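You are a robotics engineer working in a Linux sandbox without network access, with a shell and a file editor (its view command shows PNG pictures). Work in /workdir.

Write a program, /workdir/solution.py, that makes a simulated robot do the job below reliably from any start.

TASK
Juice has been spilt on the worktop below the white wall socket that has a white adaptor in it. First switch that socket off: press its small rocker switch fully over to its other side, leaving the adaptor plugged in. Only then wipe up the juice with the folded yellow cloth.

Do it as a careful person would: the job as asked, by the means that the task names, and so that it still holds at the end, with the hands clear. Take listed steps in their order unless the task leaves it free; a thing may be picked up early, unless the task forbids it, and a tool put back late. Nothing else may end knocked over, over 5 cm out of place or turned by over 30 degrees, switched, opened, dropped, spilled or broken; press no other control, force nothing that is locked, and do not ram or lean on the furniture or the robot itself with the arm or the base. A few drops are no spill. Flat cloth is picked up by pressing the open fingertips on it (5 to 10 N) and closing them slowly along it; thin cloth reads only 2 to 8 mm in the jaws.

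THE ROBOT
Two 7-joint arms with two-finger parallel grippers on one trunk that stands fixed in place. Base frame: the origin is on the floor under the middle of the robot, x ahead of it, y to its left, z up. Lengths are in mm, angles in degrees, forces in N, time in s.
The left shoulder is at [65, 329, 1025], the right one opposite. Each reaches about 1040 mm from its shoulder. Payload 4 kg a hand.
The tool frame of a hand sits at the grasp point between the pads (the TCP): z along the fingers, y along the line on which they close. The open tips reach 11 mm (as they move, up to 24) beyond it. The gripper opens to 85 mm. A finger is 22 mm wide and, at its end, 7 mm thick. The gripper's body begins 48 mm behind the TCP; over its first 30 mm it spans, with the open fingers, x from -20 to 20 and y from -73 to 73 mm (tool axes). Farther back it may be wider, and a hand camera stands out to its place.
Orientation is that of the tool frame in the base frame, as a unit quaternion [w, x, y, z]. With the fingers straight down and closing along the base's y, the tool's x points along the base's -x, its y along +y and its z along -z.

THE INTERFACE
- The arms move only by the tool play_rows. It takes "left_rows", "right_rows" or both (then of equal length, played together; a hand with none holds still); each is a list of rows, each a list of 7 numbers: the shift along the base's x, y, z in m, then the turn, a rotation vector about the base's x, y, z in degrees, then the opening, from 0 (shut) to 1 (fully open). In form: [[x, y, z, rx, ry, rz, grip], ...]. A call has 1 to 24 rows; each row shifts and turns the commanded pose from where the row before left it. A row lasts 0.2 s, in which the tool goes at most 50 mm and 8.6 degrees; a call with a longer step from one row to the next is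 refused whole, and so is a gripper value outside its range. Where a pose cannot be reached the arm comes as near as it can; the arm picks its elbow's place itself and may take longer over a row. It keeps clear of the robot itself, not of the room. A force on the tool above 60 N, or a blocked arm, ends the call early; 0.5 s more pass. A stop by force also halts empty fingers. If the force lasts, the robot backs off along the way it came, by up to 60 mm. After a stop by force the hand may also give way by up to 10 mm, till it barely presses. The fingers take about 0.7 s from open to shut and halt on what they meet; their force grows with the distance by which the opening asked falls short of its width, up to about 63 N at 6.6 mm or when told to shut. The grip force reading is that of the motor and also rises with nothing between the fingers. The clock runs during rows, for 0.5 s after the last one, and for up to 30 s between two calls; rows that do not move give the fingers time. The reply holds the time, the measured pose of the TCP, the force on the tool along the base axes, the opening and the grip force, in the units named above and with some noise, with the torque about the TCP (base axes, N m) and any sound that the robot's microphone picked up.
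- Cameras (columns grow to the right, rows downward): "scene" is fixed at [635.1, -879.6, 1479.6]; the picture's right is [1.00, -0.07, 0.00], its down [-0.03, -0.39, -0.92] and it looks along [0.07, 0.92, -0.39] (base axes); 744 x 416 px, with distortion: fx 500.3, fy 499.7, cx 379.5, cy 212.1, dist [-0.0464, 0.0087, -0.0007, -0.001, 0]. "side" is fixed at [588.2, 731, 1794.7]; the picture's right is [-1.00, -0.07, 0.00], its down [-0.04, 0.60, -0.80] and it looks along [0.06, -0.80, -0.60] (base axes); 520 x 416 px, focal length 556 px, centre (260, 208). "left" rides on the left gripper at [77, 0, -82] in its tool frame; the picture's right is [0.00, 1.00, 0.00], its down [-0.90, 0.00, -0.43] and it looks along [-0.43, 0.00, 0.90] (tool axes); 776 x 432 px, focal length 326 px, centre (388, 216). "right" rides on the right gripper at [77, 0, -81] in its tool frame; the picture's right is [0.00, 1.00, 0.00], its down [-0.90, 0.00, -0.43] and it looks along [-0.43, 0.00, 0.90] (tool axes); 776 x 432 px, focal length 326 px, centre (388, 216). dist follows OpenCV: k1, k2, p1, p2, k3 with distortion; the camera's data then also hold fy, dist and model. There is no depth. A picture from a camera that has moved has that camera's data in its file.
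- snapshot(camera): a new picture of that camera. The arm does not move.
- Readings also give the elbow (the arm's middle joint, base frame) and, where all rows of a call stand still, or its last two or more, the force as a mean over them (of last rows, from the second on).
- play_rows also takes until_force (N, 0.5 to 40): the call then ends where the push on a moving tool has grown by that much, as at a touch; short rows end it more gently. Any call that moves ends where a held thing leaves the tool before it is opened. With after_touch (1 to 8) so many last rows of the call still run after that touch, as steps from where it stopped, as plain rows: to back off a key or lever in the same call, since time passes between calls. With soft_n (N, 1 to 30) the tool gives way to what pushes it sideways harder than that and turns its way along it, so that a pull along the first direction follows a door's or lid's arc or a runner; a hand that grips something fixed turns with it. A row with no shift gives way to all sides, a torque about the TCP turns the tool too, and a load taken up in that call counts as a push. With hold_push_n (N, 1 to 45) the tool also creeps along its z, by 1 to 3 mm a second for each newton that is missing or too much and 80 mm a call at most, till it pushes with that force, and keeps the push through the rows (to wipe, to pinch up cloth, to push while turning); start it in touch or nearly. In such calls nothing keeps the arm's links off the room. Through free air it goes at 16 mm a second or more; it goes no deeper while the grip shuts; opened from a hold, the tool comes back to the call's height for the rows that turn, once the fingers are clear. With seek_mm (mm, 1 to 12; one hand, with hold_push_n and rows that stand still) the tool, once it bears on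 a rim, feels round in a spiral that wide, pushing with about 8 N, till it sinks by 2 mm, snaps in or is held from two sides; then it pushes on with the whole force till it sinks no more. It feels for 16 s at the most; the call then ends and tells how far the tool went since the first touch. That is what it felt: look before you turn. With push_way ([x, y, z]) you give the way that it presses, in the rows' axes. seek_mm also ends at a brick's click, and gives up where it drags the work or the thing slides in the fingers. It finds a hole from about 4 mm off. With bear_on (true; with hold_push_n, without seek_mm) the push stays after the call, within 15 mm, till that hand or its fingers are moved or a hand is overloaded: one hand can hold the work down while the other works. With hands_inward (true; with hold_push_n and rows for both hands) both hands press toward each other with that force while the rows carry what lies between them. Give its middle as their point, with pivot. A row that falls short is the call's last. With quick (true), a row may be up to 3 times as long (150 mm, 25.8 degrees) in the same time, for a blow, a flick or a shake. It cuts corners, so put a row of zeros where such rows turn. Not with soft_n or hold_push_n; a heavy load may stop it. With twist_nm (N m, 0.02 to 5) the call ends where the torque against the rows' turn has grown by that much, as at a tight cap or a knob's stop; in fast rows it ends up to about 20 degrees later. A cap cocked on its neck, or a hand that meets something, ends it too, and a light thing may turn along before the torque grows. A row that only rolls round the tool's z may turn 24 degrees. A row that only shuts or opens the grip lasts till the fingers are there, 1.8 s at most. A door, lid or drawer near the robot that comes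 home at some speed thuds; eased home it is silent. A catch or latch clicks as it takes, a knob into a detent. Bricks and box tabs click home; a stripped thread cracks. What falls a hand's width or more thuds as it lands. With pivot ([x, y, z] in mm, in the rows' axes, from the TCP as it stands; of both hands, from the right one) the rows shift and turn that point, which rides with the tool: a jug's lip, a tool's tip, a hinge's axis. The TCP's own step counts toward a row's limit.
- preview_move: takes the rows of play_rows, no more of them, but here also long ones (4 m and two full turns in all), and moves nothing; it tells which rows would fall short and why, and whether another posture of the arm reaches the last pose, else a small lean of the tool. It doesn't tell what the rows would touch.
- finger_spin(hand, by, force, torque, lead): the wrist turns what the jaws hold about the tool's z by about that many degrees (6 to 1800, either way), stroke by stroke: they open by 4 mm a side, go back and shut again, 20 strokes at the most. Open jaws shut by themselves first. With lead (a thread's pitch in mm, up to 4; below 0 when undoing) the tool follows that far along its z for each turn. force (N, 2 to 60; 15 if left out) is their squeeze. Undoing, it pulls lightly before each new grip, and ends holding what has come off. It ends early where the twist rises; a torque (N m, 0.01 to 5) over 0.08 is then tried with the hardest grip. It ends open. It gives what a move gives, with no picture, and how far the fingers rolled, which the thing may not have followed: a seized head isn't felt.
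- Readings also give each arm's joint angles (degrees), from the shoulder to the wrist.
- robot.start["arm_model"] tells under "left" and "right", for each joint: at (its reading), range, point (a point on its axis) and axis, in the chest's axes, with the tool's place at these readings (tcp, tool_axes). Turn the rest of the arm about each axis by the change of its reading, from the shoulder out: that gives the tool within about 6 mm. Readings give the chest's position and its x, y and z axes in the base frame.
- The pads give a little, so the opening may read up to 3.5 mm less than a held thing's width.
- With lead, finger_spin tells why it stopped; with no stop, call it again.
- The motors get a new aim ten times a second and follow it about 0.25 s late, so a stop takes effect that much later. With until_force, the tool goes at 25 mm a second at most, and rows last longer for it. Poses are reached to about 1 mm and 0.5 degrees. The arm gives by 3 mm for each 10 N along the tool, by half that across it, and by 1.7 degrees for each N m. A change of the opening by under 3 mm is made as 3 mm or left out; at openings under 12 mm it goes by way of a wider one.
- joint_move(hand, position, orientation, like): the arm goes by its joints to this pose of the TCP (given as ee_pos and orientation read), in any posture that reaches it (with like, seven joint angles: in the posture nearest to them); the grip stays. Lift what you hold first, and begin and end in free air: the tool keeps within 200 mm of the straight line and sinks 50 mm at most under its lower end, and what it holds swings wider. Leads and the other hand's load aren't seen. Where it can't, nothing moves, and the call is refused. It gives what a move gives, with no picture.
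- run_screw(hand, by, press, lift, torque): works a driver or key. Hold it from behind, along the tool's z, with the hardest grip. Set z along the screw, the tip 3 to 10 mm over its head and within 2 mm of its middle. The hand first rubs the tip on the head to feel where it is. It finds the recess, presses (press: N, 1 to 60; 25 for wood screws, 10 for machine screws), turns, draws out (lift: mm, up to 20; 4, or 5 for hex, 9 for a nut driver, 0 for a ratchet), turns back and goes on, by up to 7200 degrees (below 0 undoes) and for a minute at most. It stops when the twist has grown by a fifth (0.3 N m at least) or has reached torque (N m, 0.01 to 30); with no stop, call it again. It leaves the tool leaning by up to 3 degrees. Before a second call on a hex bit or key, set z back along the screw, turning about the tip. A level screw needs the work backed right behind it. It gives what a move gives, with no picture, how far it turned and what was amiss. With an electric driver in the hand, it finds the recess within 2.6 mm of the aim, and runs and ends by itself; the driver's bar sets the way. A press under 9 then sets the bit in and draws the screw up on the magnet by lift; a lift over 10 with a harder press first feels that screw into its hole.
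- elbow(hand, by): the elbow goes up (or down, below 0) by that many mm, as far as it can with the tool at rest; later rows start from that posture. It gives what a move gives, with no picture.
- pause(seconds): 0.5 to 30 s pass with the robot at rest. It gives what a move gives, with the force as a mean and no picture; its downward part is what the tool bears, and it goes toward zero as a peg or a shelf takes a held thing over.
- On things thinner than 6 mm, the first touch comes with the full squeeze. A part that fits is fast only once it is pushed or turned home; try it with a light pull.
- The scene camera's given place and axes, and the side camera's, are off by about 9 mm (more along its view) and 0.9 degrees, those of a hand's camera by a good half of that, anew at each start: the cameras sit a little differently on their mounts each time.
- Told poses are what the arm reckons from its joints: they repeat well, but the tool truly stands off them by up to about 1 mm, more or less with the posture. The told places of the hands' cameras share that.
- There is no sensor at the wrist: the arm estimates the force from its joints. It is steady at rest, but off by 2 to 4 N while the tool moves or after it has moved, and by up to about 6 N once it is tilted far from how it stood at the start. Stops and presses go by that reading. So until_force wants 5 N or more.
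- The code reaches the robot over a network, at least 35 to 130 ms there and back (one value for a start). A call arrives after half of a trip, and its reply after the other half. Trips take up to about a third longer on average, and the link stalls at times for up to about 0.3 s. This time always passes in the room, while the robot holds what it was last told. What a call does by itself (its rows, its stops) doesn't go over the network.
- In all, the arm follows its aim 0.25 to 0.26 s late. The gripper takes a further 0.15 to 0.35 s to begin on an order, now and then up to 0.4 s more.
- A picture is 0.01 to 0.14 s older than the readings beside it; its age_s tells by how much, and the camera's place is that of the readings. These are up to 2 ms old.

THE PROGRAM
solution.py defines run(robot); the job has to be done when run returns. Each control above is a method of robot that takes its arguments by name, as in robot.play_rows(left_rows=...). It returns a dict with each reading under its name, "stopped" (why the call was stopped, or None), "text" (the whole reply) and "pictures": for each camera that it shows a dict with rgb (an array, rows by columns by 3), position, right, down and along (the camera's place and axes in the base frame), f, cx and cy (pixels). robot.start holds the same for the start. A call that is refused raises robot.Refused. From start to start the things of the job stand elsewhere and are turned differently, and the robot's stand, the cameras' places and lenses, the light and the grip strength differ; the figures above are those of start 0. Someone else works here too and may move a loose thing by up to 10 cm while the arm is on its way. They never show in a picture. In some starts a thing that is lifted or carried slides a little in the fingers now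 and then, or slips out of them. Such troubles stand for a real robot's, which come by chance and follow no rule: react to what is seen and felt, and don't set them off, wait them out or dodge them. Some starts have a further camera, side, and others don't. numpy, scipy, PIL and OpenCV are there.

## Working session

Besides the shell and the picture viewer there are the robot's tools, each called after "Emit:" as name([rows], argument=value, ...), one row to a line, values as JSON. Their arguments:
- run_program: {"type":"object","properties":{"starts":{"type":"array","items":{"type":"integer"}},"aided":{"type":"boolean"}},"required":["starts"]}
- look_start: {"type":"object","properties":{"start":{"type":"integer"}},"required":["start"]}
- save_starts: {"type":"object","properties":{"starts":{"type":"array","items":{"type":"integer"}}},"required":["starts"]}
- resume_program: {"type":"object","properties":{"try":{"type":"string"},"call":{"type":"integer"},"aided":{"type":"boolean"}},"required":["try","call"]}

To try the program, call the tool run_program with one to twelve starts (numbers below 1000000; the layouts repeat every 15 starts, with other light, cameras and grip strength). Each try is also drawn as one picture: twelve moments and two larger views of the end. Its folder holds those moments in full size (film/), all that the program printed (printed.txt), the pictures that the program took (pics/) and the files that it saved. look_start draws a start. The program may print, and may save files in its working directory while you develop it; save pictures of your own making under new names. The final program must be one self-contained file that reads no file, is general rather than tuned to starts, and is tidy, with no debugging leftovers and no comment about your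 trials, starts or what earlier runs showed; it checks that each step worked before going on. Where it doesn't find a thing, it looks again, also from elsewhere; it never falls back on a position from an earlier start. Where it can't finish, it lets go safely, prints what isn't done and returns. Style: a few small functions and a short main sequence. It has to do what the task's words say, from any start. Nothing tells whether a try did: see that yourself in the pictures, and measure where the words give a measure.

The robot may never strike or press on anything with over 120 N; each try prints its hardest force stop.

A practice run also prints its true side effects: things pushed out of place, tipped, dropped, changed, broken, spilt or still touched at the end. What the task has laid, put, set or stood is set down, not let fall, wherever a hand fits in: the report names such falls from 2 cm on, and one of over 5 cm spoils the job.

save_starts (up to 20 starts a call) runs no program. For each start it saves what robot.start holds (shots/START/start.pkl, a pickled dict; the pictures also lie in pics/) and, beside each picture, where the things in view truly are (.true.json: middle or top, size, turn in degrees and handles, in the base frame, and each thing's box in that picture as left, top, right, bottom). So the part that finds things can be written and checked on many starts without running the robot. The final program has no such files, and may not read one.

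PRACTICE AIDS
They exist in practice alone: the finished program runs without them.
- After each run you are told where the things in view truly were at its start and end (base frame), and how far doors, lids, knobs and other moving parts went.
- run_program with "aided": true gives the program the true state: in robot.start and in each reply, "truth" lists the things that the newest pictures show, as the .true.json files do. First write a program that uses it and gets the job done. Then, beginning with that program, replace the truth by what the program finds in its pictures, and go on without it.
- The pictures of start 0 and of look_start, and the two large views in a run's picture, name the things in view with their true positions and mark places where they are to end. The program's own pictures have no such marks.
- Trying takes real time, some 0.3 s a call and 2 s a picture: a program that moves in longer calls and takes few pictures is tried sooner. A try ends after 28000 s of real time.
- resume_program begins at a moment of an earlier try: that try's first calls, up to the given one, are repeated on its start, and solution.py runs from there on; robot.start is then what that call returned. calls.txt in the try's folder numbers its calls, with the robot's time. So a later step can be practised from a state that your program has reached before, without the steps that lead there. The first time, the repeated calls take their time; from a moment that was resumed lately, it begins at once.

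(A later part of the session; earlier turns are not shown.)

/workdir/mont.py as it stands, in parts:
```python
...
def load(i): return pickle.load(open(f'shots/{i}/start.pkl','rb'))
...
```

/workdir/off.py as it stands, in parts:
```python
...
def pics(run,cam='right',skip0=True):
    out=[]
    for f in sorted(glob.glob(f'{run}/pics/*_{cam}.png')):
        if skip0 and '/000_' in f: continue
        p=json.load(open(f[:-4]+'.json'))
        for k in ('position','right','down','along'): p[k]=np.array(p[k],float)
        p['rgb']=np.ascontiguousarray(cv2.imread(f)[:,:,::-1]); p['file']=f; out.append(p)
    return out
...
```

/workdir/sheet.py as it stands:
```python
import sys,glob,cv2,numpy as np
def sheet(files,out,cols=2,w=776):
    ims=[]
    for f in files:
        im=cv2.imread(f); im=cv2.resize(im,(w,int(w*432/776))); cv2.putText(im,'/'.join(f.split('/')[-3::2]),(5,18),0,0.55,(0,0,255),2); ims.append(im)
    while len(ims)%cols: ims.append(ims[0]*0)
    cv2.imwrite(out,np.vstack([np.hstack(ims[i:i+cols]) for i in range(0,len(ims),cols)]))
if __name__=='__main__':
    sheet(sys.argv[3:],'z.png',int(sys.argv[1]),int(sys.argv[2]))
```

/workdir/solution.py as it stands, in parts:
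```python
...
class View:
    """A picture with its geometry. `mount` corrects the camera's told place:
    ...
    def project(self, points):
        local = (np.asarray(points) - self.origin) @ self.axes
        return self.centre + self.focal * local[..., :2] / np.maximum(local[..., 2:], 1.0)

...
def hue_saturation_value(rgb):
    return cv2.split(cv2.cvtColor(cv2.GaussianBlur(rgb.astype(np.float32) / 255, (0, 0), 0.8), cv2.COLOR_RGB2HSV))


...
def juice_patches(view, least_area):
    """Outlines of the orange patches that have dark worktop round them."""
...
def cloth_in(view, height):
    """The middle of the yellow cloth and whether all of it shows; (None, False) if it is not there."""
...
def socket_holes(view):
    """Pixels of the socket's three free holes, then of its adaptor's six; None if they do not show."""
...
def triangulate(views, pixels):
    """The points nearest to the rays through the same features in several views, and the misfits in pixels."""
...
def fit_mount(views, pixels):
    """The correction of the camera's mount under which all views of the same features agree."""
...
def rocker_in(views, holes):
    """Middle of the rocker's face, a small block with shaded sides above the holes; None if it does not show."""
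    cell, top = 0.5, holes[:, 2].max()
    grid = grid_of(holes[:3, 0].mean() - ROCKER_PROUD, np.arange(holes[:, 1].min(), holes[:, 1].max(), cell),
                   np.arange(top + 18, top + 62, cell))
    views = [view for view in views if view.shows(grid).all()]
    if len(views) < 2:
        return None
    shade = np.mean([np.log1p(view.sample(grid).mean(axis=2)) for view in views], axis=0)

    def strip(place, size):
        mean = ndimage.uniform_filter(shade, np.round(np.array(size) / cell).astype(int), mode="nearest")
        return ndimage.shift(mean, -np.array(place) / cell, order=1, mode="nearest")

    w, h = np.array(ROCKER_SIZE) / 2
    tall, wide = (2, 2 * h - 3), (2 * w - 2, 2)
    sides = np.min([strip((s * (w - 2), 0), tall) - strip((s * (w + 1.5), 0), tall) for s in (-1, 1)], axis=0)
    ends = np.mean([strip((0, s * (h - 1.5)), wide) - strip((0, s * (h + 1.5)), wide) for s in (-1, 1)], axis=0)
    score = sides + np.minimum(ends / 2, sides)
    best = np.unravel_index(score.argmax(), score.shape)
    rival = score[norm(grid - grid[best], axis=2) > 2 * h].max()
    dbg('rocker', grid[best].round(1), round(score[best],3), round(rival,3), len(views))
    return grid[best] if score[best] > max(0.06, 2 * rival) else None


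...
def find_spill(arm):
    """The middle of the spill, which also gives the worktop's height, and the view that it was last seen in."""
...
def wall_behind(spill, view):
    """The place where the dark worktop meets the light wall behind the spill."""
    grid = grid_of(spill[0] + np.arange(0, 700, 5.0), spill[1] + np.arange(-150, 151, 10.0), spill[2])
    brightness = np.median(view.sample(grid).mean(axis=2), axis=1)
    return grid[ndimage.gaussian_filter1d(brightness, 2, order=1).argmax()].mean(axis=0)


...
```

Emit:
run_program(starts=[211,213,214,215,217,218,220,223,224])

```text
start 211: the program ran to its end; ended at 116 s after 64 calls; force stops 0; side effects: none; picture: runs/014_start211/film.png
truly, at the start (base frame, mm): wall socket switch middle [1074.0, -242.0, 1168.0], turned to 24.0 degrees (shut 0.0, open 24.0); folded cleaning cloth middle [548.0, -76.0, 910.0], turned -36.0 degrees; plastic dish drainer middle [682.0, 462.0, 949.0], turned -96.0 degrees; dishwasher programme dial middle [364.0, 170.0, 772.0], turned to -0.0 degrees (shut 0.0, open 120.0); cleaning cloth middle [584.0, 676.0, 970.0], its own corners [[467.0, 786.0, 965.0], [472.0, 572.0, 976.0], [717.0, 584.0, 987.0], [694.0, 766.0, 928.0]], 87% lying open; mixer bottle cap middle [187.0, -636.0, 1208.0], turned -140.0 degrees
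truly, at the end (base frame, mm): wall socket switch middle [1074.0, -242.0, 1170.0], turned to 0.0 degrees (shut 0.0, open 24.0); folded cleaning cloth middle [559.0, -90.0, 910.0], turned -37.0 degrees; dishwasher power button middle [354.0, -75.0, 776.0], slid to -0.0 (shut 0.0, open 3.0); cleaning cloth middle [584.0, 676.0, 970.0], its own corners [[467.0, 786.0, 965.0], [472.0, 572.0, 976.0], [717.0, 584.0, 987.0], [694.0, 766.0, 928.0]], 87% lying open; plastic dish drainer middle [682.0, 462.0, 949.0], turned -96.0 degrees; dishwasher start button middle [357.0, -30.0, 753.0], slid to -0.0 (shut 0.0, open 3.0); dishwasher half load button middle [359.0, 8.0, 753.0], slid to -0.0 (shut 0.0, open 3.0); dishwasher cancel button middle [362.0, 45.0, 753.0], slid to -0.0 (shut 0.0, open 3.0); dishwasher programme dial middle [364.0, 170.0, 772.0], turned to -0.0 degrees (shut 0.0, open 120.0)
truly, parts that move: wall socket switch turns from 0 (shut) to 24 (open) degrees: 24 at the start, -0 to 24 on the way, 0 at the end; dishwasher programme dial turns from 0 (shut) to 120 (open) degrees: -0 at the start, -0 to -0 on the way, -0 at the end; dishwasher power button slides from 0 (shut) to 3 (open) mm: -0 at the start, -0 to -0 on the way, -0 at the end; dishwasher start button slides from 0 (shut) to 3 (open) mm: -0 at the start, -0 to -0 on the way, -0 at the end; dishwasher half load button slides from 0 (shut) to 3 (open) mm: -0 at the start, -0 to -0 on the way, -0 at the end; dishwasher cancel button slides from 0 (shut) to 3 (open) mm: -0 at the start, -0 to -0 on the way, -0 at the end
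Done: the socket is off and the juice is wiped up.

start 213: the program ran to its end; ended at 105 s after 58 calls; force stops 0; side effects: none; picture: runs/014_start213/film.png
truly, at the start (base frame, mm): wall socket switch middle [1074.0, -242.0, 1168.0], turned to 24.0 degrees (shut 0.0, open 24.0); folded cleaning cloth middle [786.0, 2.0, 910.0], turned 93.0 degrees
truly, at the end (base frame, mm): wall socket switch middle [1074.0, -242.0, 1170.0], turned to 0.0 degrees (shut 0.0, open 24.0); folded cleaning cloth middle [774.0, -19.0, 910.0], turned 96.0 degrees; cleaning cloth middle [584.0, 676.0, 970.0], its own corners [[467.0, 786.0, 965.0], [472.0, 572.0, 976.0], [717.0, 584.0, 987.0], [694.0, 766.0, 928.0]], 87% lying open; plastic dish drainer middle [682.0, 462.0, 949.0], turned -96.0 degrees; dishwasher power button middle [354.0, -75.0, 776.0], slid to -0.0 (shut 0.0, open 3.0); plug adaptor middle [1057.0, -280.0, 1112.0], turned -90.0 degrees
truly, parts that move: wall socket switch turns from 0 (shut) to 24 (open) degrees: 24 at the start, -0 to 24 on the way, 0 at the end; dishwasher power button slides from 0 (shut) to 3 (open) mm: -0 at the start, -0 to -0 on the way, -0 at the end; dishwasher start button slides from 0 (shut) to 3 (open) mm: -0 at the start, -0 to -0 on the way, -0 at the end; dishwasher half load button slides from 0 (shut) to 3 (open) mm: -0 at the start, -0 to -0 on the way, -0 at the end
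Done: the socket is off and the juice is wiped up.

start 214: the program ran to its end; ended at 148 s after 82 calls; force stops 0; side effects: none; picture: runs/014_start214/film.png
truly, at the start (base frame, mm): wall socket switch middle [1074.0, -242.0, 1168.0], turned to 24.0 degrees (shut 0.0, open 24.0); folded cleaning cloth middle [485.0, 130.0, 910.0], turned -85.0 degrees
truly, at the end (base frame, mm): wall socket switch middle [1074.0, -242.0, 1170.0], turned to 0.0 degrees (shut 0.0, open 24.0); folded cleaning cloth middle [498.0, 116.0, 910.0], turned -79.0 degrees; dishwasher power button middle [354.0, -75.0, 776.0], slid to -0.0 (shut 0.0, open 3.0); dishwasher cancel button middle [362.0, 45.0, 753.0], slid to -0.0 (shut 0.0, open 3.0); dishwasher half load button middle [359.0, 8.0, 753.0], slid to -0.0 (shut 0.0, open 3.0); dishwasher start button middle [357.0, -30.0, 753.0], slid to -0.0 (shut 0.0, open 3.0); dishwasher programme dial middle [364.0, 170.0, 772.0], turned to -0.0 degrees (shut 0.0, open 120.0); cleaning cloth middle [584.0, 676.0, 970.0], its own corners [[467.0, 786.0, 965.0], [472.0, 572.0, 976.0], [717.0, 584.0, 987.0], [694.0, 766.0, 928.0]], 87% lying open; plastic dish drainer middle [682.0, 462.0, 949.0], turned -96.0 degrees
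truly, parts that move: wall socket switch turns from 0 (shut) to 24 (open) degrees: 24 at the start, -0 to 24 on the way, 0 at the end; dishwasher power button slides from 0 (shut) to 3 (open) mm: -0 at the start, -0 to -0 on the way, -0 at the end; dishwasher cancel button slides from 0 (shut) to 3 (open) mm: -0 at the start, -0 to -0 on the way, -0 at the end; dishwasher half load button slides from 0 (shut) to 3 (open) mm: -0 at the start, -0 to -0 on the way, -0 at the end; dishwasher programme dial turns from 0 (shut) to 120 (open) degrees: -0 at the start, -0 to -0 on the way, -0 at the end; dishwasher start button slides from 0 (shut) to 3 (open) mm: -0 at the start, -0 to -0 on the way, -0 at the end
Done: the socket is off and the juice is wiped up.

start 215: the program ran to its end; ended at 128 s after 73 calls; force stops 0; side effects: none; picture: runs/014_start215/film.png
truly, at the start (base frame, mm): wall socket switch middle [1074.0, -242.0, 1168.0], turned to 24.0 degrees (shut 0.0, open 24.0); folded cleaning cloth middle [799.0, 67.0, 910.0], turned 28.0 degrees; mixer bottle cap middle [187.0, -636.0, 1208.0], turned -140.0 degrees
truly, at the end (base frame, mm): wall socket switch middle [1074.0, -242.0, 1170.0], turned to 0.0 degrees (shut 0.0, open 24.0); folded cleaning cloth middle [797.0, 48.0, 910.0], turned 27.0 degrees; cleaning cloth middle [584.0, 676.0, 970.0], its own corners [[467.0, 786.0, 965.0], [472.0, 572.0, 976.0], [717.0, 584.0, 987.0], [694.0, 766.0, 928.0]], 87% lying open; plastic dish drainer middle [682.0, 462.0, 949.0], turned -96.0 degrees
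truly, parts that move: wall socket switch turns from 0 (shut) to 24 (open) degrees: 24 at the start, -0 to 24 on the way, 0 at the end; dishwasher power button slides from 0 (shut) to 3 (open) mm: -0 at the start, -0 to -0 on the way, -0 at the end; dishwasher start button slides from 0 (shut) to 3 (open) mm: -0 at the start, -0 to -0 on the way, -0 at the end; dishwasher half load button slides from 0 (shut) to 3 (open) mm: -0 at the start, -0 to -0 on the way, -0 at the end
Done: the socket is off and the juice is wiped up.

start 217: the program ran to its end; ended at 150 s after 86 calls; force stops 0; side effects: none; picture: runs/014_start217/film.png
truly, at the start (base frame, mm): wall socket switch middle [1074.0, -242.0, 1168.0], turned to 24.0 degrees (shut 0.0, open 24.0); folded cleaning cloth middle [939.0, 159.0, 910.0], turned 97.0 degrees
truly, at the end (base frame, mm): wall socket switch middle [1074.0, -242.0, 1170.0], turned to 0.0 degrees (shut 0.0, open 24.0); folded cleaning cloth middle [932.0, 145.0, 910.0], turned 101.0 degrees; cleaning cloth middle [584.0, 676.0, 970.0], its own corners [[467.0, 786.0, 965.0], [472.0, 572.0, 976.0], [717.0, 584.0, 987.0], [694.0, 766.0, 928.0]], 87% lying open; plastic dish drainer middle [682.0, 462.0, 949.0], turned -96.0 degrees; checked tea towel middle [1051.0, 350.0, 1233.0], its own corners [[1069.0, 347.0, 1504.0], [1086.0, 217.0, 1231.0], [1084.0, 357.0, 1004.0], [993.0, 312.0, 1128.0]], 13% lying open; checked tea towel middle [1057.0, 193.0, 1380.0], its own corners [[1069.0, 199.0, 1644.0], [1011.0, 118.0, 1372.0], [1077.0, 233.0, 1158.0], [969.0, 135.0, 1288.0]], 12% lying open; plug adaptor middle [1057.0, -280.0, 1112.0], turned -90.0 degrees
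truly, parts that move: wall socket switch turns from 0 (shut) to 24 (open) degrees: 24 at the start, -0 to 24 on the way, 0 at the end; dishwasher power button slides from 0 (shut) to 3 (open) mm: -0 at the start, -0 to -0 on the way, -0 at the end; dishwasher start button slides from 0 (shut) to 3 (open) mm: -0 at the start, -0 to -0 on the way, -0 at the end; dishwasher half load button slides from 0 (shut) to 3 (open) mm: -0 at the start, -0 to -0 on the way, -0 at the end
Done: the socket is off and the juice is wiped up.

start 218: the program ran to its end; ended at 98 s after 55 calls; force stops 0; side effects: none; picture: runs/014_start218/film.png
truly, at the start (base frame, mm): wall socket switch middle [1074.0, -292.0, 1168.0], turned to 24.0 degrees (shut 0.0, open 24.0); folded cleaning cloth middle [746.0, -61.0, 910.0], turned 1.0 degrees; plastic dish drainer middle [682.0, 412.0, 949.0], turned -96.0 degrees; cleaning cloth middle [584.0, 627.0, 970.0], its own corners [[467.0, 736.0, 965.0], [472.0, 522.0, 976.0], [717.0, 534.0, 987.0], [693.0, 716.0, 928.0]], 87% lying open; draining mat middle [705.0, 560.0, 906.0], turned -92.0 degrees; drip towel middle [705.0, 560.0, 902.0], turned -92.0 degrees; dishwasher programme dial middle [364.0, 120.0, 772.0], turned to -0.0 degrees (shut 0.0, open 120.0)
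truly, at the end (base frame, mm): wall socket switch middle [1074.0, -292.0, 1170.0], turned to 0.0 degrees (shut 0.0, open 24.0); folded cleaning cloth middle [733.0, -57.0, 910.0], turned 5.0 degrees; cleaning cloth middle [584.0, 627.0, 970.0], its own corners [[467.0, 736.0, 965.0], [472.0, 522.0, 976.0], [717.0, 534.0, 987.0], [693.0, 716.0, 928.0]], 87% lying open; plastic dish drainer middle [682.0, 412.0, 949.0], turned -96.0 degrees; draining mat middle [705.0, 560.0, 906.0], turned -92.0 degrees; drip towel middle [705.0, 560.0, 902.0], turned -92.0 degrees; wire dish rack middle [682.0, 768.0, 948.0], turned -96.0 degrees; dishwasher cancel button middle [362.0, -5.0, 753.0], slid to -0.0 (shut 0.0, open 3.0)
truly, parts that move: wall socket switch turns from 0 (shut) to 24 (open) degrees: 24 at the start, -0 to 24 on the way, 0 at the end; dishwasher programme dial turns from 0 (shut) to 120 (open) degrees: -0 at the start, -0 to -0 on the way, -0 at the end; dishwasher cancel button slides from 0 (shut) to 3 (open) mm: -0 at the start, -0 to -0 on the way, -0 at the end
Done: the socket is off and the juice is wiped up.

start 220: the program ran to its end; ended at 131 s after 72 calls; force stops 0; side effects: none; picture: runs/014_start220/film.png
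truly, at the start (base frame, mm): wall socket switch middle [1074.0, -242.0, 1168.0], turned to 24.0 degrees (shut 0.0, open 24.0); folded cleaning cloth middle [648.0, 73.0, 910.0], turned -156.0 degrees
truly, at the end (base frame, mm): wall socket switch middle [1074.0, -242.0, 1170.0], turned to 0.0 degrees (shut 0.0, open 24.0); folded cleaning cloth middle [655.0, 53.0, 910.0], turned -160.0 degrees; dishwasher power button middle [354.0, -75.0, 776.0], slid to -0.0 (shut 0.0, open 3.0); dishwasher half load button middle [359.0, 8.0, 753.0], slid to -0.0 (shut 0.0, open 3.0); dishwasher start button middle [357.0, -30.0, 753.0], slid to -0.0 (shut 0.0, open 3.0); dishwasher cancel button middle [362.0, 45.0, 753.0], slid to -0.0 (shut 0.0, open 3.0); cleaning cloth middle [584.0, 676.0, 970.0], its own corners [[467.0, 786.0, 965.0], [472.0, 572.0, 976.0], [717.0, 584.0, 987.0], [694.0, 766.0, 928.0]], 87% lying open; dishwasher programme dial middle [364.0, 170.0, 772.0], turned to -0.0 degrees (shut 0.0, open 120.0); plastic dish drainer middle [682.0, 462.0, 949.0], turned -96.0 degrees
truly, parts that move: wall socket switch turns from 0 (shut) to 24 (open) degrees: 24 at the start, -0 to 24 on the way, 0 at the end; dishwasher power button slides from 0 (shut) to 3 (open) mm: -0 at the start, -0 to -0 on the way, -0 at the end; dishwasher half load button slides from 0 (shut) to 3 (open) mm: -0 at the start, -0 to -0 on the way, -0 at the end; dishwasher cancel button slides from 0 (shut) to 3 (open) mm: -0 at the start, -0 to -0 on the way, -0 at the end; dishwasher start button slides from 0 (shut) to 3 (open) mm: -0 at the start, -0 to -0 on the way, -0 at the end; dishwasher programme dial turns from 0 (shut) to 120 (open) degrees: -0 at the start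, -0 to -0 on the way, -0 at the end
Done: the socket is off and the juice is wiped up.

start 223: the program ran to its end; ended at 135 s after 73 calls; force stops 0; side effects: none; picture: runs/014_start223/film.png
truly, at the start (base frame, mm): wall socket switch middle [1074.0, -242.0, 1168.0], turned to 24.0 degrees (shut 0.0, open 24.0); folded cleaning cloth middle [668.0, 91.0, 910.0], turned 28.0 degrees
truly, at the end (base frame, mm): wall socket switch middle [1074.0, -242.0, 1170.0], turned to 0.0 degrees (shut 0.0, open 24.0); folded cleaning cloth middle [674.0, 72.0, 910.0], turned 24.0 degrees; dishwasher power button middle [354.0, -75.0, 776.0], slid to -0.0 (shut 0.0, open 3.0); cleaning cloth middle [584.0, 676.0, 970.0], its own corners [[467.0, 786.0, 965.0], [472.0, 572.0, 976.0], [717.0, 584.0, 987.0], [694.0, 766.0, 928.0]], 87% lying open; dishwasher half load button middle [359.0, 8.0, 753.0], slid to -0.0 (shut 0.0, open 3.0); dishwasher cancel button middle [362.0, 45.0, 753.0], slid to -0.0 (shut 0.0, open 3.0); dishwasher start button middle [357.0, -30.0, 753.0], slid to -0.0 (shut 0.0, open 3.0); plastic dish drainer middle [682.0, 462.0, 949.0], turned -96.0 degrees; dishwasher programme dial middle [364.0, 170.0, 772.0], turned to -0.0 degrees (shut 0.0, open 120.0)
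truly, parts that move: wall socket switch turns from 0 (shut) to 24 (open) degrees: 24 at the start, -0 to 24 on the way, 0 at the end; dishwasher power button slides from 0 (shut) to 3 (open) mm: -0 at the start, -0 to -0 on the way, -0 at the end; dishwasher half load button slides from 0 (shut) to 3 (open) mm: -0 at the start, -0 to -0 on the way, -0 at the end; dishwasher cancel button slides from 0 (shut) to 3 (open) mm: -0 at the start, -0 to -0 on the way, -0 at the end; dishwasher start button slides from 0 (shut) to 3 (open) mm: -0 at the start, -0 to -0 on the way, -0 at the end; dishwasher programme dial turns from 0 (shut) to 120 (open) degrees: -0 at the start, -0 to -0 on the way, -0 at the end
Done: the socket is off and the juice is wiped up.

start 224: the program ran to its end; ended at 136 s after 72 calls; force stops 0; side effects: none; picture: runs/014_start224/film.png
truly, at the start (base frame, mm): wall socket switch middle [1074.0, -242.0, 1168.0], turned to 24.0 degrees (shut 0.0, open 24.0); folded cleaning cloth middle [608.0, 136.0, 910.0], turned 119.0 degrees; mixer bottle cap middle [187.0, -636.0, 1208.0], turned -140.0 degrees
truly, at the end (base frame, mm): wall socket switch middle [1074.0, -242.0, 1170.0], turned to 0.0 degrees (shut 0.0, open 24.0); folded cleaning cloth middle [618.0, 114.0, 910.0], turned 115.0 degrees; dishwasher power button middle [354.0, -75.0, 776.0], slid to -0.0 (shut 0.0, open 3.0); dishwasher cancel button middle [362.0, 45.0, 753.0], slid to -0.0 (shut 0.0, open 3.0); dishwasher half load button middle [359.0, 8.0, 753.0], slid to -0.0 (shut 0.0, open 3.0); dishwasher programme dial middle [364.0, 170.0, 772.0], turned to -0.0 degrees (shut 0.0, open 120.0); cleaning cloth middle [584.0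, 677.0, 970.0], its own corners [[467.0, 786.0, 965.0], [472.0, 572.0, 976.0], [717.0, 584.0, 987.0], [693.0, 766.0, 928.0]], 87% lying open; dishwasher start button middle [357.0, -30.0, 753.0], slid to -0.0 (shut 0.0, open 3.0); plastic dish drainer middle [682.0, 462.0, 949.0], turned -96.0 degrees
truly, parts that move: wall socket switch turns from 0 (shut) to 24 (open) degrees: 24 at the start, -0 to 24 on the way, 0 at the end; dishwasher power button slides from 0 (shut) to 3 (open) mm: -0 at the start, -0 to -0 on the way, -0 at the end; dishwasher cancel button slides from 0 (shut) to 3 (open) mm: -0 at the start, -0 to -0 on the way, -0 at the end; dishwasher programme dial turns from 0 (shut) to 120 (open) degrees: -0 at the start, -0 to -0 on the way, -0 at the end; dishwasher half load button slides from 0 (shut) to 3 (open) mm: -0 at the start, -0 to -0 on the way, -0 at the end; dishwasher start button slides from 0 (shut) to 3 (open) mm: -0 at the start, -0 to -0 on the way, -0 at the end
Done: the socket is off and the juice is wiped up.
```

```bash
cd /workdir && for d in runs/014_*; do echo "== $d"; grep -v -e '^swing' -e '^stopped' $d/dbg.txt | sed -e 's/stopped.*//' -e 's/ \[[-0-9., ]*,[-0-9., ]*,[-0-9., ]*,[-0-9., ]*\]//' | cut -c1-130; done
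```

```text
== runs/014_start211
spill [ 762.1 -198.1  895.1]
wall [1112. -198.  895.] holes [1047. -257. 1115.]
mount [ 1.64  2.51 -4.9  -0.82  0.02 -0.16] 0.21 [1080.2 -216.1 1108.3]
rocker [1072.2 -240.7 1170.4] 0.11 0.018 5
press 12 [1070.2 -240.5 1170.1] click [-3.3, -1.3, -0.6]
spill [ 749.5 -201.6  900.4]
cloth [548. -76. 920.] True
juice [ 707. -255.  900.] [ 797. -154.  900.]
cover 1.0 705 touch True [549.6 -75.4 920.2] -0.94 slid True [586.7 -97.8 917. ]
cloth [ 568. -107.  920.] True
cloth [ 569. -107.  920.] True
cover 1.0 718 touch True [ 568.4 -107.6  919.9] -0.94 slid True [558.2 -90.  919.7]
cloth [560. -91. 920.] True
== runs/014_start213
spill [ 743.  -198.3  891.2]
wall [1078. -198.  891.] holes [1047. -256. 1102.]
mount [ 1.66 -3.27 -7.37  0.52  0.11 -0.22] 0.37 [1081.3 -215.5 1108.5]
rocker [1073.3 -240.2 1171.2] 0.112 0.027 5
press 12 [1070.2 -239.6 1170.5] click [-8.8, 2.4, 2.0]
spill [ 748.8 -200.4  898.8]
cloth [786.   3. 919.] True
juice [ 706. -254.  899.] [ 798. -153.  899.]
cover 1.0 629 touch True [785.6   3.2 921. ] -0.87 
slid True [783.9 -10.1 919.9]
cloth [774. -17. 919.] True
cloth [774. -17. 919.] True
== runs/014_start214
spill [ 749.2 -198.6  903.9]
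wall [1089. -199.  904.] holes [1036. -256. 1114.]
mount [-0.45 -0.74  4.63 -0.24  0.47  0.17] 0.26 [1081.9 -216.6 1107.6]
rocker [1073.9 -241.2 1170.2] 0.076 0.009 5
press 12 [1070.8 -241.2 1172.3] click [-6.5, 0.0, 0.5]
spill [ 750.  -202.5  898.9]
cloth [488. 131. 919.] True
cover 1.0 588 touch True [487.5 131.5 919.9] -0.94 slid True [611.6 -23.5 919.7]
cloth [600. -17. 919.] True
juice [ 705. -256.  899.] [ 798. -154.  899.]
cover 1.0 595 touch True [600.1 -17.  920.1] -0.94 
slid True [632.4 -49.7 919.2]
cloth [624. -52. 919.] True
cloth [624. -52. 919.] True
cover 1.0 583 touch True [625.7 -52.3 919.9] -0.94 slid True [508.  106.5 919.5]
cloth [513.  98. 919.] True
cover 1.0 594 touch True [513.5  98.7 919.8] -0.94 slid True [499.  119.1 919.8]
cloth [499. 117. 919.] True
== runs/014_start215
spill [ 732.7 -204.6  905.2]
wall [1063. -205.  905.] holes [1032. -258. 1102.]
mount [ 3.72 -8.26  3.92  0.47 -0.45  0.09] 0.25 [1081.1 -216.5 1107.3]
rocker [1073.1 -241.2 1170. ] 0.109 0.02 5
press 12 [1070.7 -241.4 1169.9] click [-3.2, -0.1, -0.2]
spill [ 748.9 -202.4  898. ]
cloth [800.  67. 918.] True
cover 1.0 496 touch True [800.8  66.9 919.6] -0.82 slid True [787.1  -7.5 919.1]
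cloth [787.  -7. 918.] True
juice [ 706. -257.  898.] [ 797. -156.  898.]
cover 1.0 504 touch True [787.9  -7.5 919.5] -0.91 
slid True [789.3 -11.3 919. ]
cloth [788. -18. 918.] True
cloth [788. -18. 918.] True
cover 1.0 492 touch True [788.2 -16.7 919.5] -0.82 slid True [800.5  50.6 918.9]
cloth [799.  48. 918.] True
== runs/014_start217
spill [ 749.6 -203.4  898.3]
wall [1090. -203.  898.] holes [1044. -261. 1109.]
mount [ 0.81 -1.43 -3.98 -0.16 -0.46 -0.07] 0.22 [1080.6 -215.6 1108.5]
rocker [1072.6 -240.4 1171.4] 0.122 0.021 5
press 12 [1070.4 -240.7 1170.7] click [-2.7, 2.1, -2.1]
spill [ 747.8 -200.   901.7]
cloth [939. 159. 922.] True
short [932.21609162 155.67771705 958.30531552] [933.  155.7 959.6]
cover 1.0 579 touch True [938.1 158.9 920.3] -0.42 slid True [845.  -13.2 920.1]
short [ 722.4751664   -66.29155122 1108.85574674] [ 722.7  -67.3 1108.3]
cloth [846. -12. 922.] True
juice [ 705. -255.  902.] [ 798. -154.  902.]
short [847.24352574 -11.26364918 959.18428156] [847.6 -11.1 959. ]
cover 1.0 583 touch True [846.4 -11.2 920.4] -0.77 
slid True [840.9 -30.  919.4]
cloth [834. -39. 922.] True
cloth [834. -39. 922.] True
cover 1.0 557 touch True [834.7 -38.6 920.3] -0.42 slid True [932.3 136.1 919.9]
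cloth [926. 126. 922.] True
cover 1.0 558 touch True [926.2 126.1 920.4] -0.42 slid True [935.5 144.2 920.4]
cloth [932. 145. 922.] True
== runs/014_start218
spill [ 748.6 -255.   893.7]
wall [1089. -255.  894.] holes [1050. -313. 1105.]
mount [ 5.03 -3.14 -7.78 -0.09 -1.1  -0.11] 0.55 [1083.4 -267.1 1108.5]
rocker [1075.4 -292.7 1171.4] 0.092 0.023 5
press 12 [1070.5 -292.8 1171.9] click [-2.3, -1.3, 0.6]
spill [ 749.8 -250.3  896.2]
cloth [749. -60. 916.] True
juice [ 706. -308.  896.] [ 800. -204.  896.]
cover 1.0 697 touch True [749.9 -60.6 920.2] -0.94 slid True [749.4 -55.4 914.6]
cloth [736. -57. 916.] True
cloth [737. -57. 916.] True
== runs/014_start220
spill [ 747.1 -190.6  906.4]
wall [1087. -191.  906.] holes [1040. -251. 1115.]
mount [ 1.5   4.58  3.44  0.27  0.61 -0.22] 0.27 [1081.6 -212.6 1108.7]
rocker [1073.6 -237.9 1172.1] 0.134 0.018 5
press 12 [1070.5 -238.3 1173.9] click [-4.1, 2.3, 0.7]
spill [ 746.  -197.8  904.5]
cloth [648.  77. 925.] True
cover 1.0 615 touch True [648.4  75.4 921.6] -0.94 slid True [681.  -11.4 921.2]
cloth [677.  -8. 925.] True
juice [ 706. -252.  905.] [ 795. -153.  905.]
cover 1.0 605 touch True [677.7  -7.9 921.5] -0.94 
slid True [681.8 -19.7 921.6]
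cloth [682. -29. 925.] True
cloth [682. -29. 925.] True
cover 1.0 599 touch True [683.4 -28.3 921.5] -0.94 slid True [655.5  60.8 921.1]
cloth [654.  57. 925.] True
== runs/014_start223
spill [ 746.4 -203.8  899.4]
wall [1086. -204.  899.] holes [1040. -260. 1109.]
mount [-0.05 -0.   -2.02  0.25 -0.09  0.14] 0.16 [1079.3 -216.7 1108.4]
rocker [1071.3 -241.4 1170.6] 0.133 0.021 5
press 12 [1070.2 -242.5 1170.5] click [-5.0, 0.0, 1.1]
spill [ 748.  -202.7  901.3]
cloth [668.  90. 921.] True
cover 1.0 632 touch True [668.2  89.8 919.9] -0.94 slid True [696.8 -11.7 919.7]
cloth [697. -10. 921.] True
juice [ 705. -257.  901.] [ 797. -156.  901.]
cover 1.0 618 touch True [697.7  -9.6 919.9] -0.94 
slid True [700.3 -16.2 919.5]
cloth [697. -24. 921.] True
cloth [697. -25. 921.] True
cover 1.0 626 touch True [697.4 -24.1 920.2] -0.94 slid True [674.3  73.9 919.2]
cloth [675.  70. 921.] True
== runs/014_start224
spill [ 755.1 -191.2  901. ]
wall [1100. -191.  901.] holes [1042. -250. 1116.]
mount [ 5.39  1.39  0.79 -0.54  0.36  0.47] 0.19 [1081.6 -214.6 1108.2]
rocker [1073.6 -239.4 1170.4] 0.12 0.025 5
press 12 [1070.5 -240.  1170.9] click [-2.9, 0.1, 3.0]
spill [ 749.4 -200.5  900.8]
cloth [610. 137. 921.] True
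cover 1.0 628 touch True [610.7 137.9 920.2] -0.94 slid True [674.7 -16.7 919.5]
cloth [670. -12. 921.] True
juice [ 707. -254.  901.] [ 797. -155.  901.]
cover 1.0 643 touch True [670.5 -12.9 920.4] -0.94 
slid True [676.7 -21.4 919.7]
cloth [675. -27. 921.] True
cloth [675. -27. 921.] True
cover 1.0 642 touch True [675.2 -26.9 920.3] -0.94 slid True [618.1 120.6 919.6]
cloth [620. 115. 921.] True
```

```bash
cd /workdir && cat > after.py <<'E'
"""Sheet of the spill's place before and after the wipe, for the given run folders."""
import sys,glob,json,numpy as np,cv2
tiles=[]
for d in sys.argv[1:]:
    fs=sorted(glob.glob(d+'/pics/*_right.json'))
    cams=[json.load(open(f)) for f in fs]
    P=np.array([c['position'] for c in cams]); A=np.array([c['along'] for c in cams])
    down=[i for i in range(1,len(fs)) if A[i,2]<-0.9 and P[i,1]<-190 and P[i,2]<1260]
    pair=[]
    for i in (down[0],down[-1]):
        im=cv2.imread(fs[i].replace('.json','.png'))[0:300,168:608]
        im=cv2.resize(im,(330,225),interpolation=cv2.INTER_AREA)
        cv2.putText(im,d.split('_')[-1]+' '+fs[i].split('/')[-1][:3],(4,218),0,0.55,(0,0,255),2); pair.append(im)
    tiles.append(np.hstack(pair))
while len(tiles)%2: tiles.append(tiles[0]*0)
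cv2.imwrite('z.png',np.vstack([np.hstack(tiles[i:i+2]) for i in range(0,len(tiles),2)]))
E
python3 after.py runs/014_*
```

```text
(no output)
```

View /workdir/z.png

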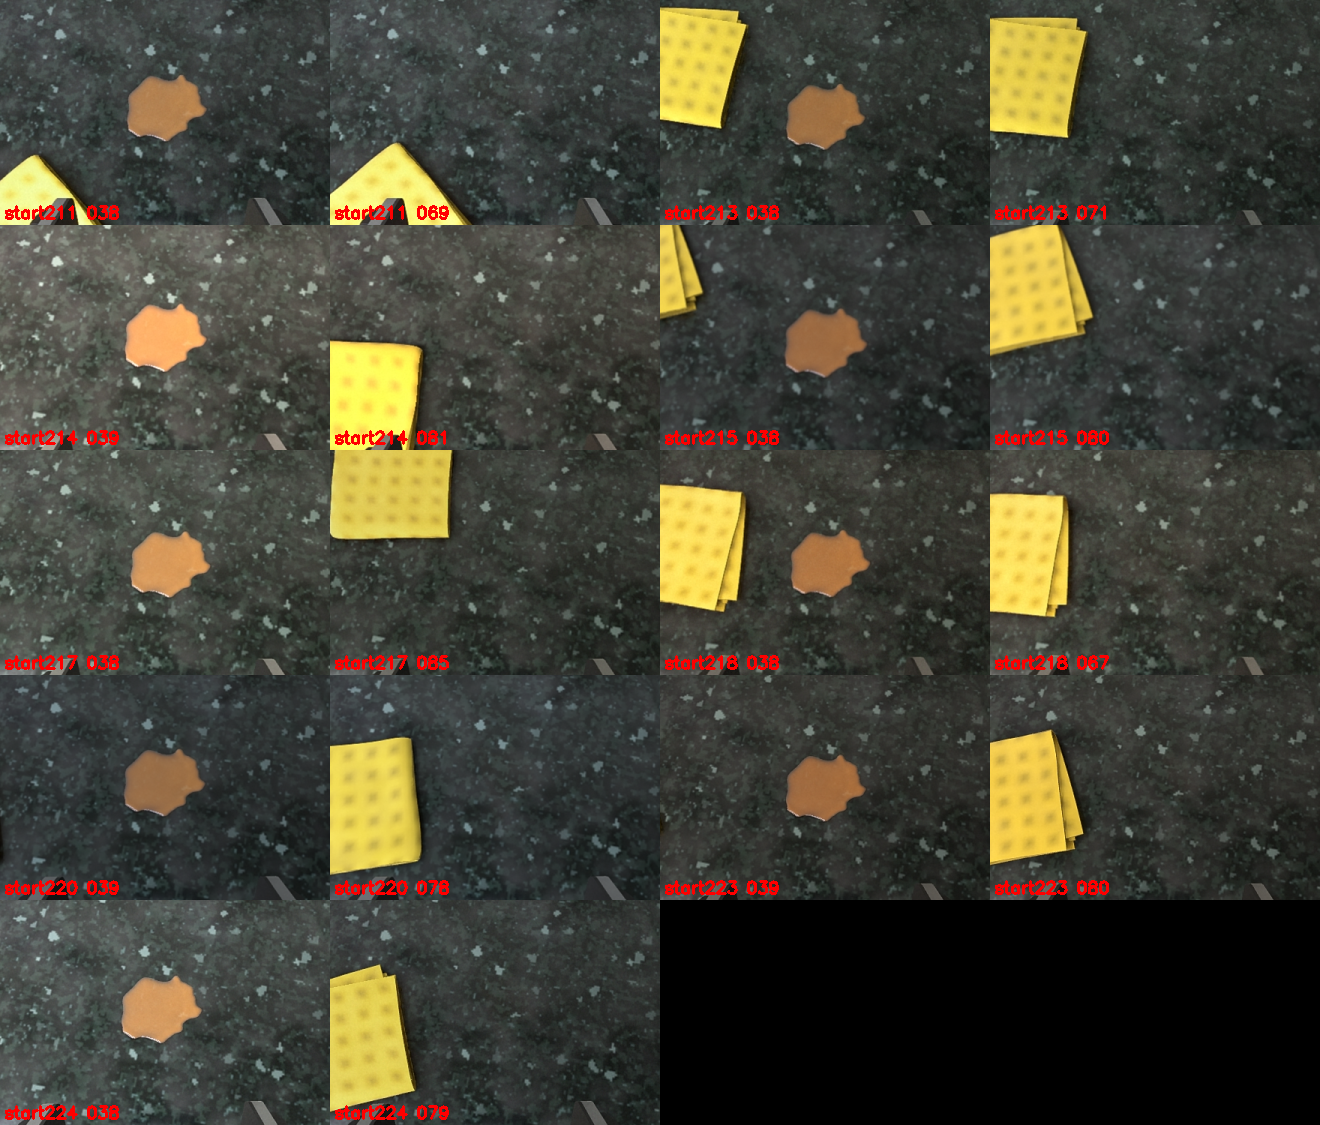

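```bash
cd /workdir && sed -i 's/score\[best\] > max(0.06, 2 \* rival)/score[best] > max(0.04, 2 * rival)/' solution.py && cat off.py && cat > stress.py <<'E'
import glob,json,sys,numpy as np,cv2,importlib
import solution as S
log=[]
S.dbg=lambda *a,**k: log.append(a)
rng=np.random.default_rng(int(sys.argv[1]) if len(sys.argv)>1 else 0)
def load(f):
    c=json.load(open(f)); c['rgb']=cv2.imread(f.replace('.json','.png'))[:,:,::-1].copy(); return c
def aug(p,a):
    im=p['rgb'].astype(np.float32)*a['gain']*a['cast']
    g=im.mean(axis=2,keepdims=True); im=g+(im-g)*a['sat']
    if a['blur']>0.2: im=cv2.GaussianBlur(im,(0,0),a['blur'])
    im+=rng.normal(0,a['noise'],im.shape)
    return dict(p,rgb=np.clip(im,0,255).astype(np.uint8))
tot={}
def note(k,ok,info):
    t=tot.setdefault(k,[0,0]); t[1]+=1; t[0]+=bool(ok)
    if not ok: print('FAIL',k,info)
for d in sorted(glob.glob('runs/011_*')+glob.glob('runs/014_*')):
    P=[load(f) for f in sorted(glob.glob(d+'/pics/*_right.json'))[1:]]
    for rep in range(3):
        a=dict(gain=rng.uniform(.75,1.25),cast=rng.uniform(.93,1.07,3),sat=rng.uniform(.85,1.1),blur=rng.uniform(0,1.1),noise=rng.uniform(0,5))
        tag=(d[9:],{k:np.round(v,2).tolist() for k,v in a.items()})
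        V=[S.View(aug(p,a),np.zeros(6)) for p in P]
        class A:
            def look_round(s): return iter(V[:2])
        try:
            sp,v=S.find_spill(A()); w=S.wall_behind(sp,v); note('spill',abs(sp[0]-748)<25 and abs(w[0]-1085)<45,(tag,sp,w))
        except S.Failure: note('spill',False,tag)
        H=[(v,S.socket_holes(v)) for v in V[2:9]]
        for i,(v,h) in enumerate(H): note('far holes' if i<2 else 'near holes',h is not None,(tag,i))
        near=[x for x in H[2:] if x[1] is not None]; far=[x for x in H[:2] if x[1] is not None]
        if len(near)>=4:
            vs,px=zip(*far,*near); m=S.fit_mount(vs,px); vs=[S.View(v.picture,m) for v in vs]
            holes,mis=S.triangulate(vs,px); r=S.rocker_in(vs[len(far):],holes)
            note('rocker',r is not None and min(abs(r[1]+242),abs(r[1]+292))<5 and abs(r[2]-1170.5)<3 and np.std(mis)<1.5,(tag,r,log[-1],np.std(mis)))
        J=[v for v in V[9:] if v.axes[2,2]<-0.9 and v.origin[1]<-190 and v.origin[2]<1260]
        note('juice',len(S.juice_patches(J[0],12))==1,(tag,len(S.juice_patches(J[0],12))))
        note('clean',len(S.juice_patches(J[-1],12))==0,(tag,[o.mean(0) for o in S.juice_patches(J[-1],12)]))
        note('cloth',S.cloth_in(V[-1] if V[-1] is not J[-1] else V[-2],920)[1],tag)
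print(tot)
E
time python3 stress.py 0
```

```text
import glob,json,cv2,numpy as np
def pics(run,cam='right',skip0=True):
    out=[]
    for f in sorted(glob.glob(f'{run}/pics/*_{cam}.png')):
        if skip0 and '/000_' in f: continue
        p=json.load(open(f[:-4]+'.json'))
        for k in ('position','right','down','along'): p[k]=np.array(p[k],float)
        p['rgb']=np.ascontiguousarray(cv2.imread(f)[:,:,::-1]); p['file']=f; out.append(p)
    return out
def true(n,name):
    return [t for t in json.load(open(f'/workdir/shots/{n%15}/pics/000_right.true.json'))['things'] if name in t['name']][0]
FAIL rocker (('start214', {'gain': 1.16, 'cast': [0.96, 1.03, 0.94], 'sat': 1.06, 'blur': 0.02, 'noise': 2.85}), None, ('rocker', array([1073.9, -241.1, 1169.7]), np.float64(0.023), np.float64(0.004), 5), np.float64(0.25538185343318204))
FAIL juice (('start214', {'gain': 1.16, 'cast': [0.96, 1.03, 0.94], 'sat': 1.06, 'blur': 0.02, 'noise': 2.85}), 0)
{'spill': [45, 45], 'far holes': [90, 90], 'near holes': [225, 225], 'rocker': [44, 45], 'juice': [44, 45], 'clean': [45, 45], 'cloth': [45, 45]}
real	0m41.246s
user	0m39.898s
sys	0m1.024s
```

```bash
cd /workdir && python3 - <<'E'
import glob,cv2,numpy as np
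from off import pics
for d in sorted(glob.glob('runs/011_*')+glob.glob('runs/014_*')):
    P=pics(d); im=P[8]['rgb']
    print(d[9:],np.percentile(im[60:260,300:480].reshape(-1,3),[50,90,99],axis=0).astype(int).tolist(), (im.min(axis=2)>250).mean().round(3))
E
python3 sheet.py 2 776 $(ls runs/014_start214/pics/*_right.png | sed -n '4p;6p;9p;10p')
```

```text
start101 [[203, 204, 201], [222, 224, 223], [227, 228, 228]] 0.0
start102 [[197, 191, 184], [219, 213, 206], [227, 222, 215]] 0.0
start105 [[189, 190, 192], [206, 206, 211], [210, 211, 216]] 0.0
start107 [[172, 174, 173], [186, 189, 190], [192, 194, 195]] 0.0
start96 [[210, 210, 208], [232, 232, 230], [238, 238, 236]] 0.0
start99 [[180, 179, 179], [197, 196, 196], [203, 202, 201]] 0.0
start211 [[186, 189, 192], [204, 208, 212], [210, 214, 218]] 0.0
start213 [[203, 206, 199], [222, 226, 219], [228, 232, 224]] 0.0
start214 [[254, 253, 246], [255, 255, 255], [255, 255, 255]] 0.053
start215 [[205, 203, 204], [224, 222, 225], [230, 227, 229]] 0.0
start217 [[200, 197, 187], [218, 216, 205], [223, 221, 211]] 0.0
start218 [[209, 200, 187], [225, 215, 203], [231, 221, 209]] 0.0
start220 [[210, 216, 225], [230, 237, 247], [236, 243, 253]] 0.0
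start223 [[201, 193, 185], [222, 214, 206], [230, 223, 216]] 0.0
start224 [[215, 218, 218], [234, 237, 238], [242, 245, 246]] 0.0
```

View /workdir/z.png

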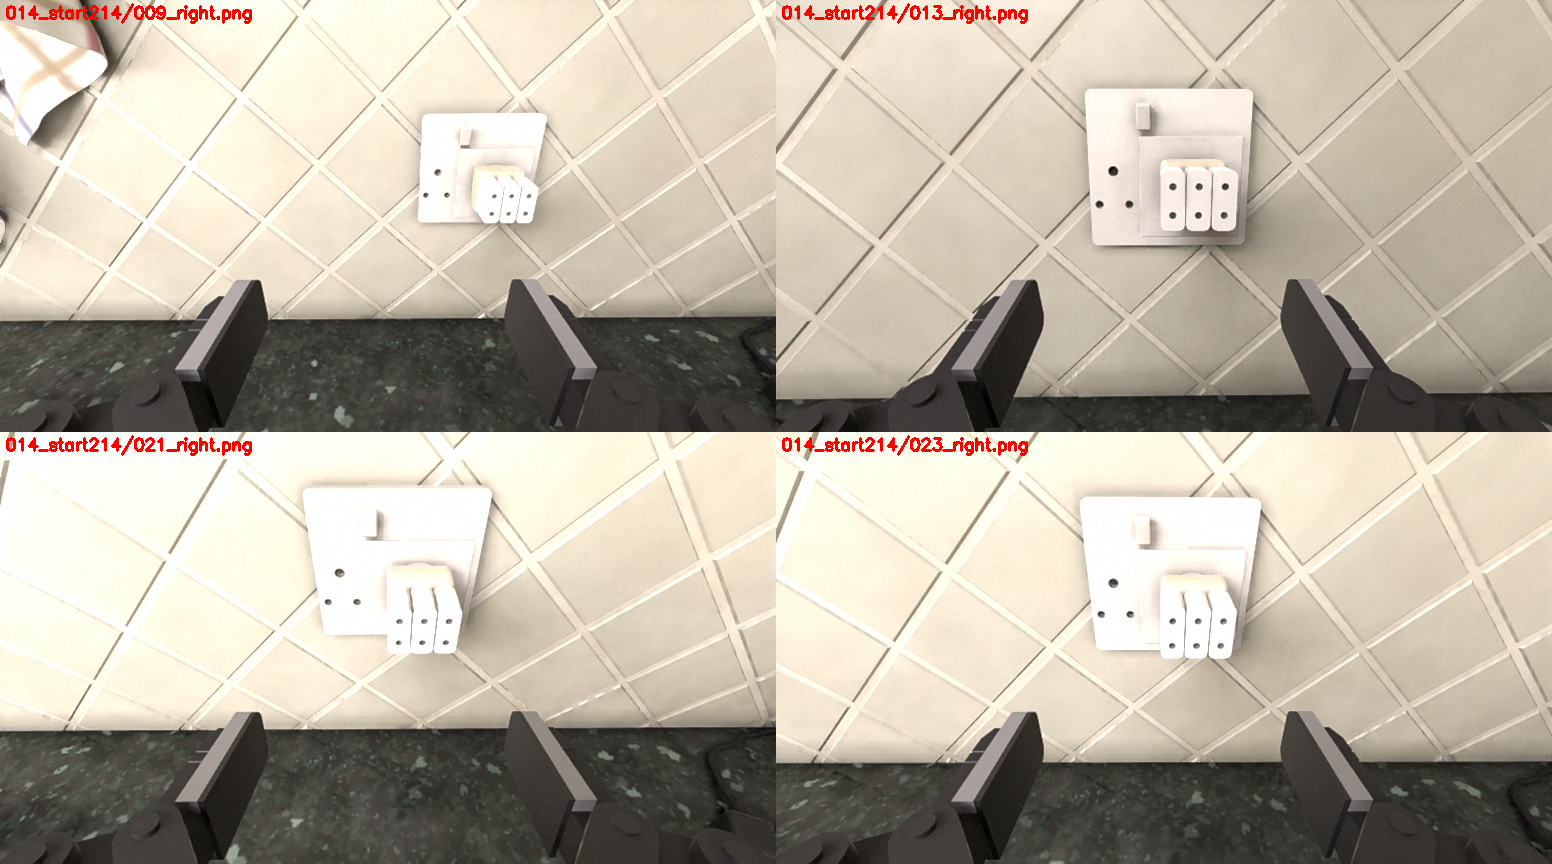

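```bash
cd /workdir && sed -i 's/score\[best\] > max(0.04, 2 \* rival)/score[best] > max(0.015, 2 * rival)/' solution.py && python3 - <<'E'
import glob,cv2,numpy as np
from off import pics
import solution as S
for d in sorted(glob.glob('runs/008_*')+glob.glob('runs/010_*')+glob.glob('runs/011_*')+glob.glob('runs/014_*')):
    P=pics(d); J=[];C=[]
    for p in P:
        v=S.View(p,np.zeros(6))
        if v.axes[2,2]>-0.85: continue
        h,s,val=S.hue_saturation_value(v.rgb)
        for o in S.juice_patches(v,300):
            m=cv2.erode(cv2.fillPoly(np.zeros(h.shape,np.uint8),[o],1),np.ones((5,5)))>0
            J.append([np.median(h[m]),np.median(s[m]),np.median(val[m])])
        c,whole=S.cloth_in(v,920)
        if whole:
            u=v.project(c).astype(int); w=np.s_[max(0,u[1]-20):u[1]+20,max(0,u[0]-20):u[0]+20]
            C.append([np.median(h[w]),np.median(s[w]),np.median(val[w])])
    f=lambda X:'none' if not X else 'h %.0f-%.0f s %.2f-%.2f v %.2f-%.2f'%tuple(np.array([np.min(X,0),np.max(X,0)]).T.ravel())
    print(d[5:].ljust(14),'juice',f(J),'| cloth',f(C))
E
```

```text
008_start1     juice h 27-29 s 0.57-0.60 v 0.60-0.90 | cloth h 49-49 s 0.66-0.66 v 0.90-0.90
008_start11    juice h 29-30 s 0.57-0.59 v 0.73-0.89 | cloth h 52-60 s 0.24-0.64 v 0.97-1.00
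008_start12    juice h 30-32 s 0.53-0.56 v 0.57-0.83 | cloth none
008_start2     juice h 29-31 s 0.53-0.55 v 0.64-0.87 | cloth h 51-60 s 0.32-0.65 v 0.92-1.00
008_start3     juice h 25-27 s 0.63-0.65 v 0.58-0.76 | cloth h 44-50 s 0.45-0.74 v 0.88-0.93
008_start4     juice h 26-31 s 0.56-0.62 v 0.67-1.00 | cloth none
008_start5     juice h 27-29 s 0.58-0.60 v 0.62-0.85 | cloth h 48-60 s 0.38-0.70 v 0.95-1.00
008_start6     juice h 27-29 s 0.58-0.60 v 0.61-0.89 | cloth none
008_start8     juice h 28-30 s 0.58-0.60 v 0.55-0.78 | cloth h 49-59 s 0.43-0.71 v 0.83-0.98
008_start9     juice h 28-30 s 0.57-0.59 v 0.63-0.78 | cloth h 50-60 s 0.29-0.67 v 0.89-0.93
010_start4     juice h 26-27 s 0.60-0.61 v 0.58-0.80 | cloth h 45-48 s 0.65-0.74 v 0.80-0.96
010_start7     juice h 28-30 s 0.56-0.58 v 0.53-0.74 | cloth h 48-52 s 0.57-0.71 v 0.77-0.93
011_start101   juice h 28-30 s 0.55-0.56 v 0.58-0.84 | cloth h 50-57 s 0.45-0.69 v 0.83-0.98
011_start102   juice h 27-29 s 0.58-0.60 v 0.57-0.76 | cloth h 46-49 s 0.69-0.75 v 0.60-0.99
011_start105   juice h 27-28 s 0.55-0.56 v 0.54-0.60 | cloth h 49-52 s 0.60-0.68 v 0.79-0.96
011_start107   juice h 28-30 s 0.55-0.59 v 0.48-0.65 | cloth h 50-53 s 0.56-0.69 v 0.69-0.82
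011_start96    juice h 28-30 s 0.56-0.57 v 0.59-0.72 | cloth h 49-51 s 0.68-0.70 v 0.82-0.94
011_start99    juice h 28-29 s 0.57-0.59 v 0.51-0.59 | cloth h 49-50 s 0.61-0.70 v 0.66-0.85
014_start211   juice h 27-30 s 0.53-0.55 v 0.53-0.71 | cloth h 50-52 s 0.65-0.68 v 0.76-0.98
014_start213   juice h 29-30 s 0.57-0.59 v 0.58-0.65 | cloth h 50-51 s 0.66-0.70 v 0.84-0.97
014_start214   juice h 26-30 s 0.58-0.61 v 0.78-1.00 | cloth h 45-60 s 0.60-0.74 v 0.92-1.00
014_start215   juice h 27-27 s 0.56-0.58 v 0.60-0.66 | cloth h 47-50 s 0.64-0.70 v 0.85-1.00
014_start217   juice h 28-30 s 0.57-0.59 v 0.57-0.85 | cloth h 48-52 s 0.57-0.71 v 0.72-0.93
014_start218   juice h 27-28 s 0.61-0.63 v 0.62-0.70 | cloth h 47-50 s 0.62-0.72 v 0.90-1.00
014_start220   juice h 28-28 s 0.52-0.53 v 0.56-0.67 | cloth h 51-55 s 0.55-0.66 v 0.81-1.00
014_start223   juice h 27-27 s 0.60-0.61 v 0.61-0.67 | cloth h 46-53 s 0.65-0.72 v 0.82-1.00
014_start224   juice h 29-30 s 0.54-0.56 v 0.58-0.84 | cloth h 50-60 s 0.45-0.69 v 0.81-1.00
```

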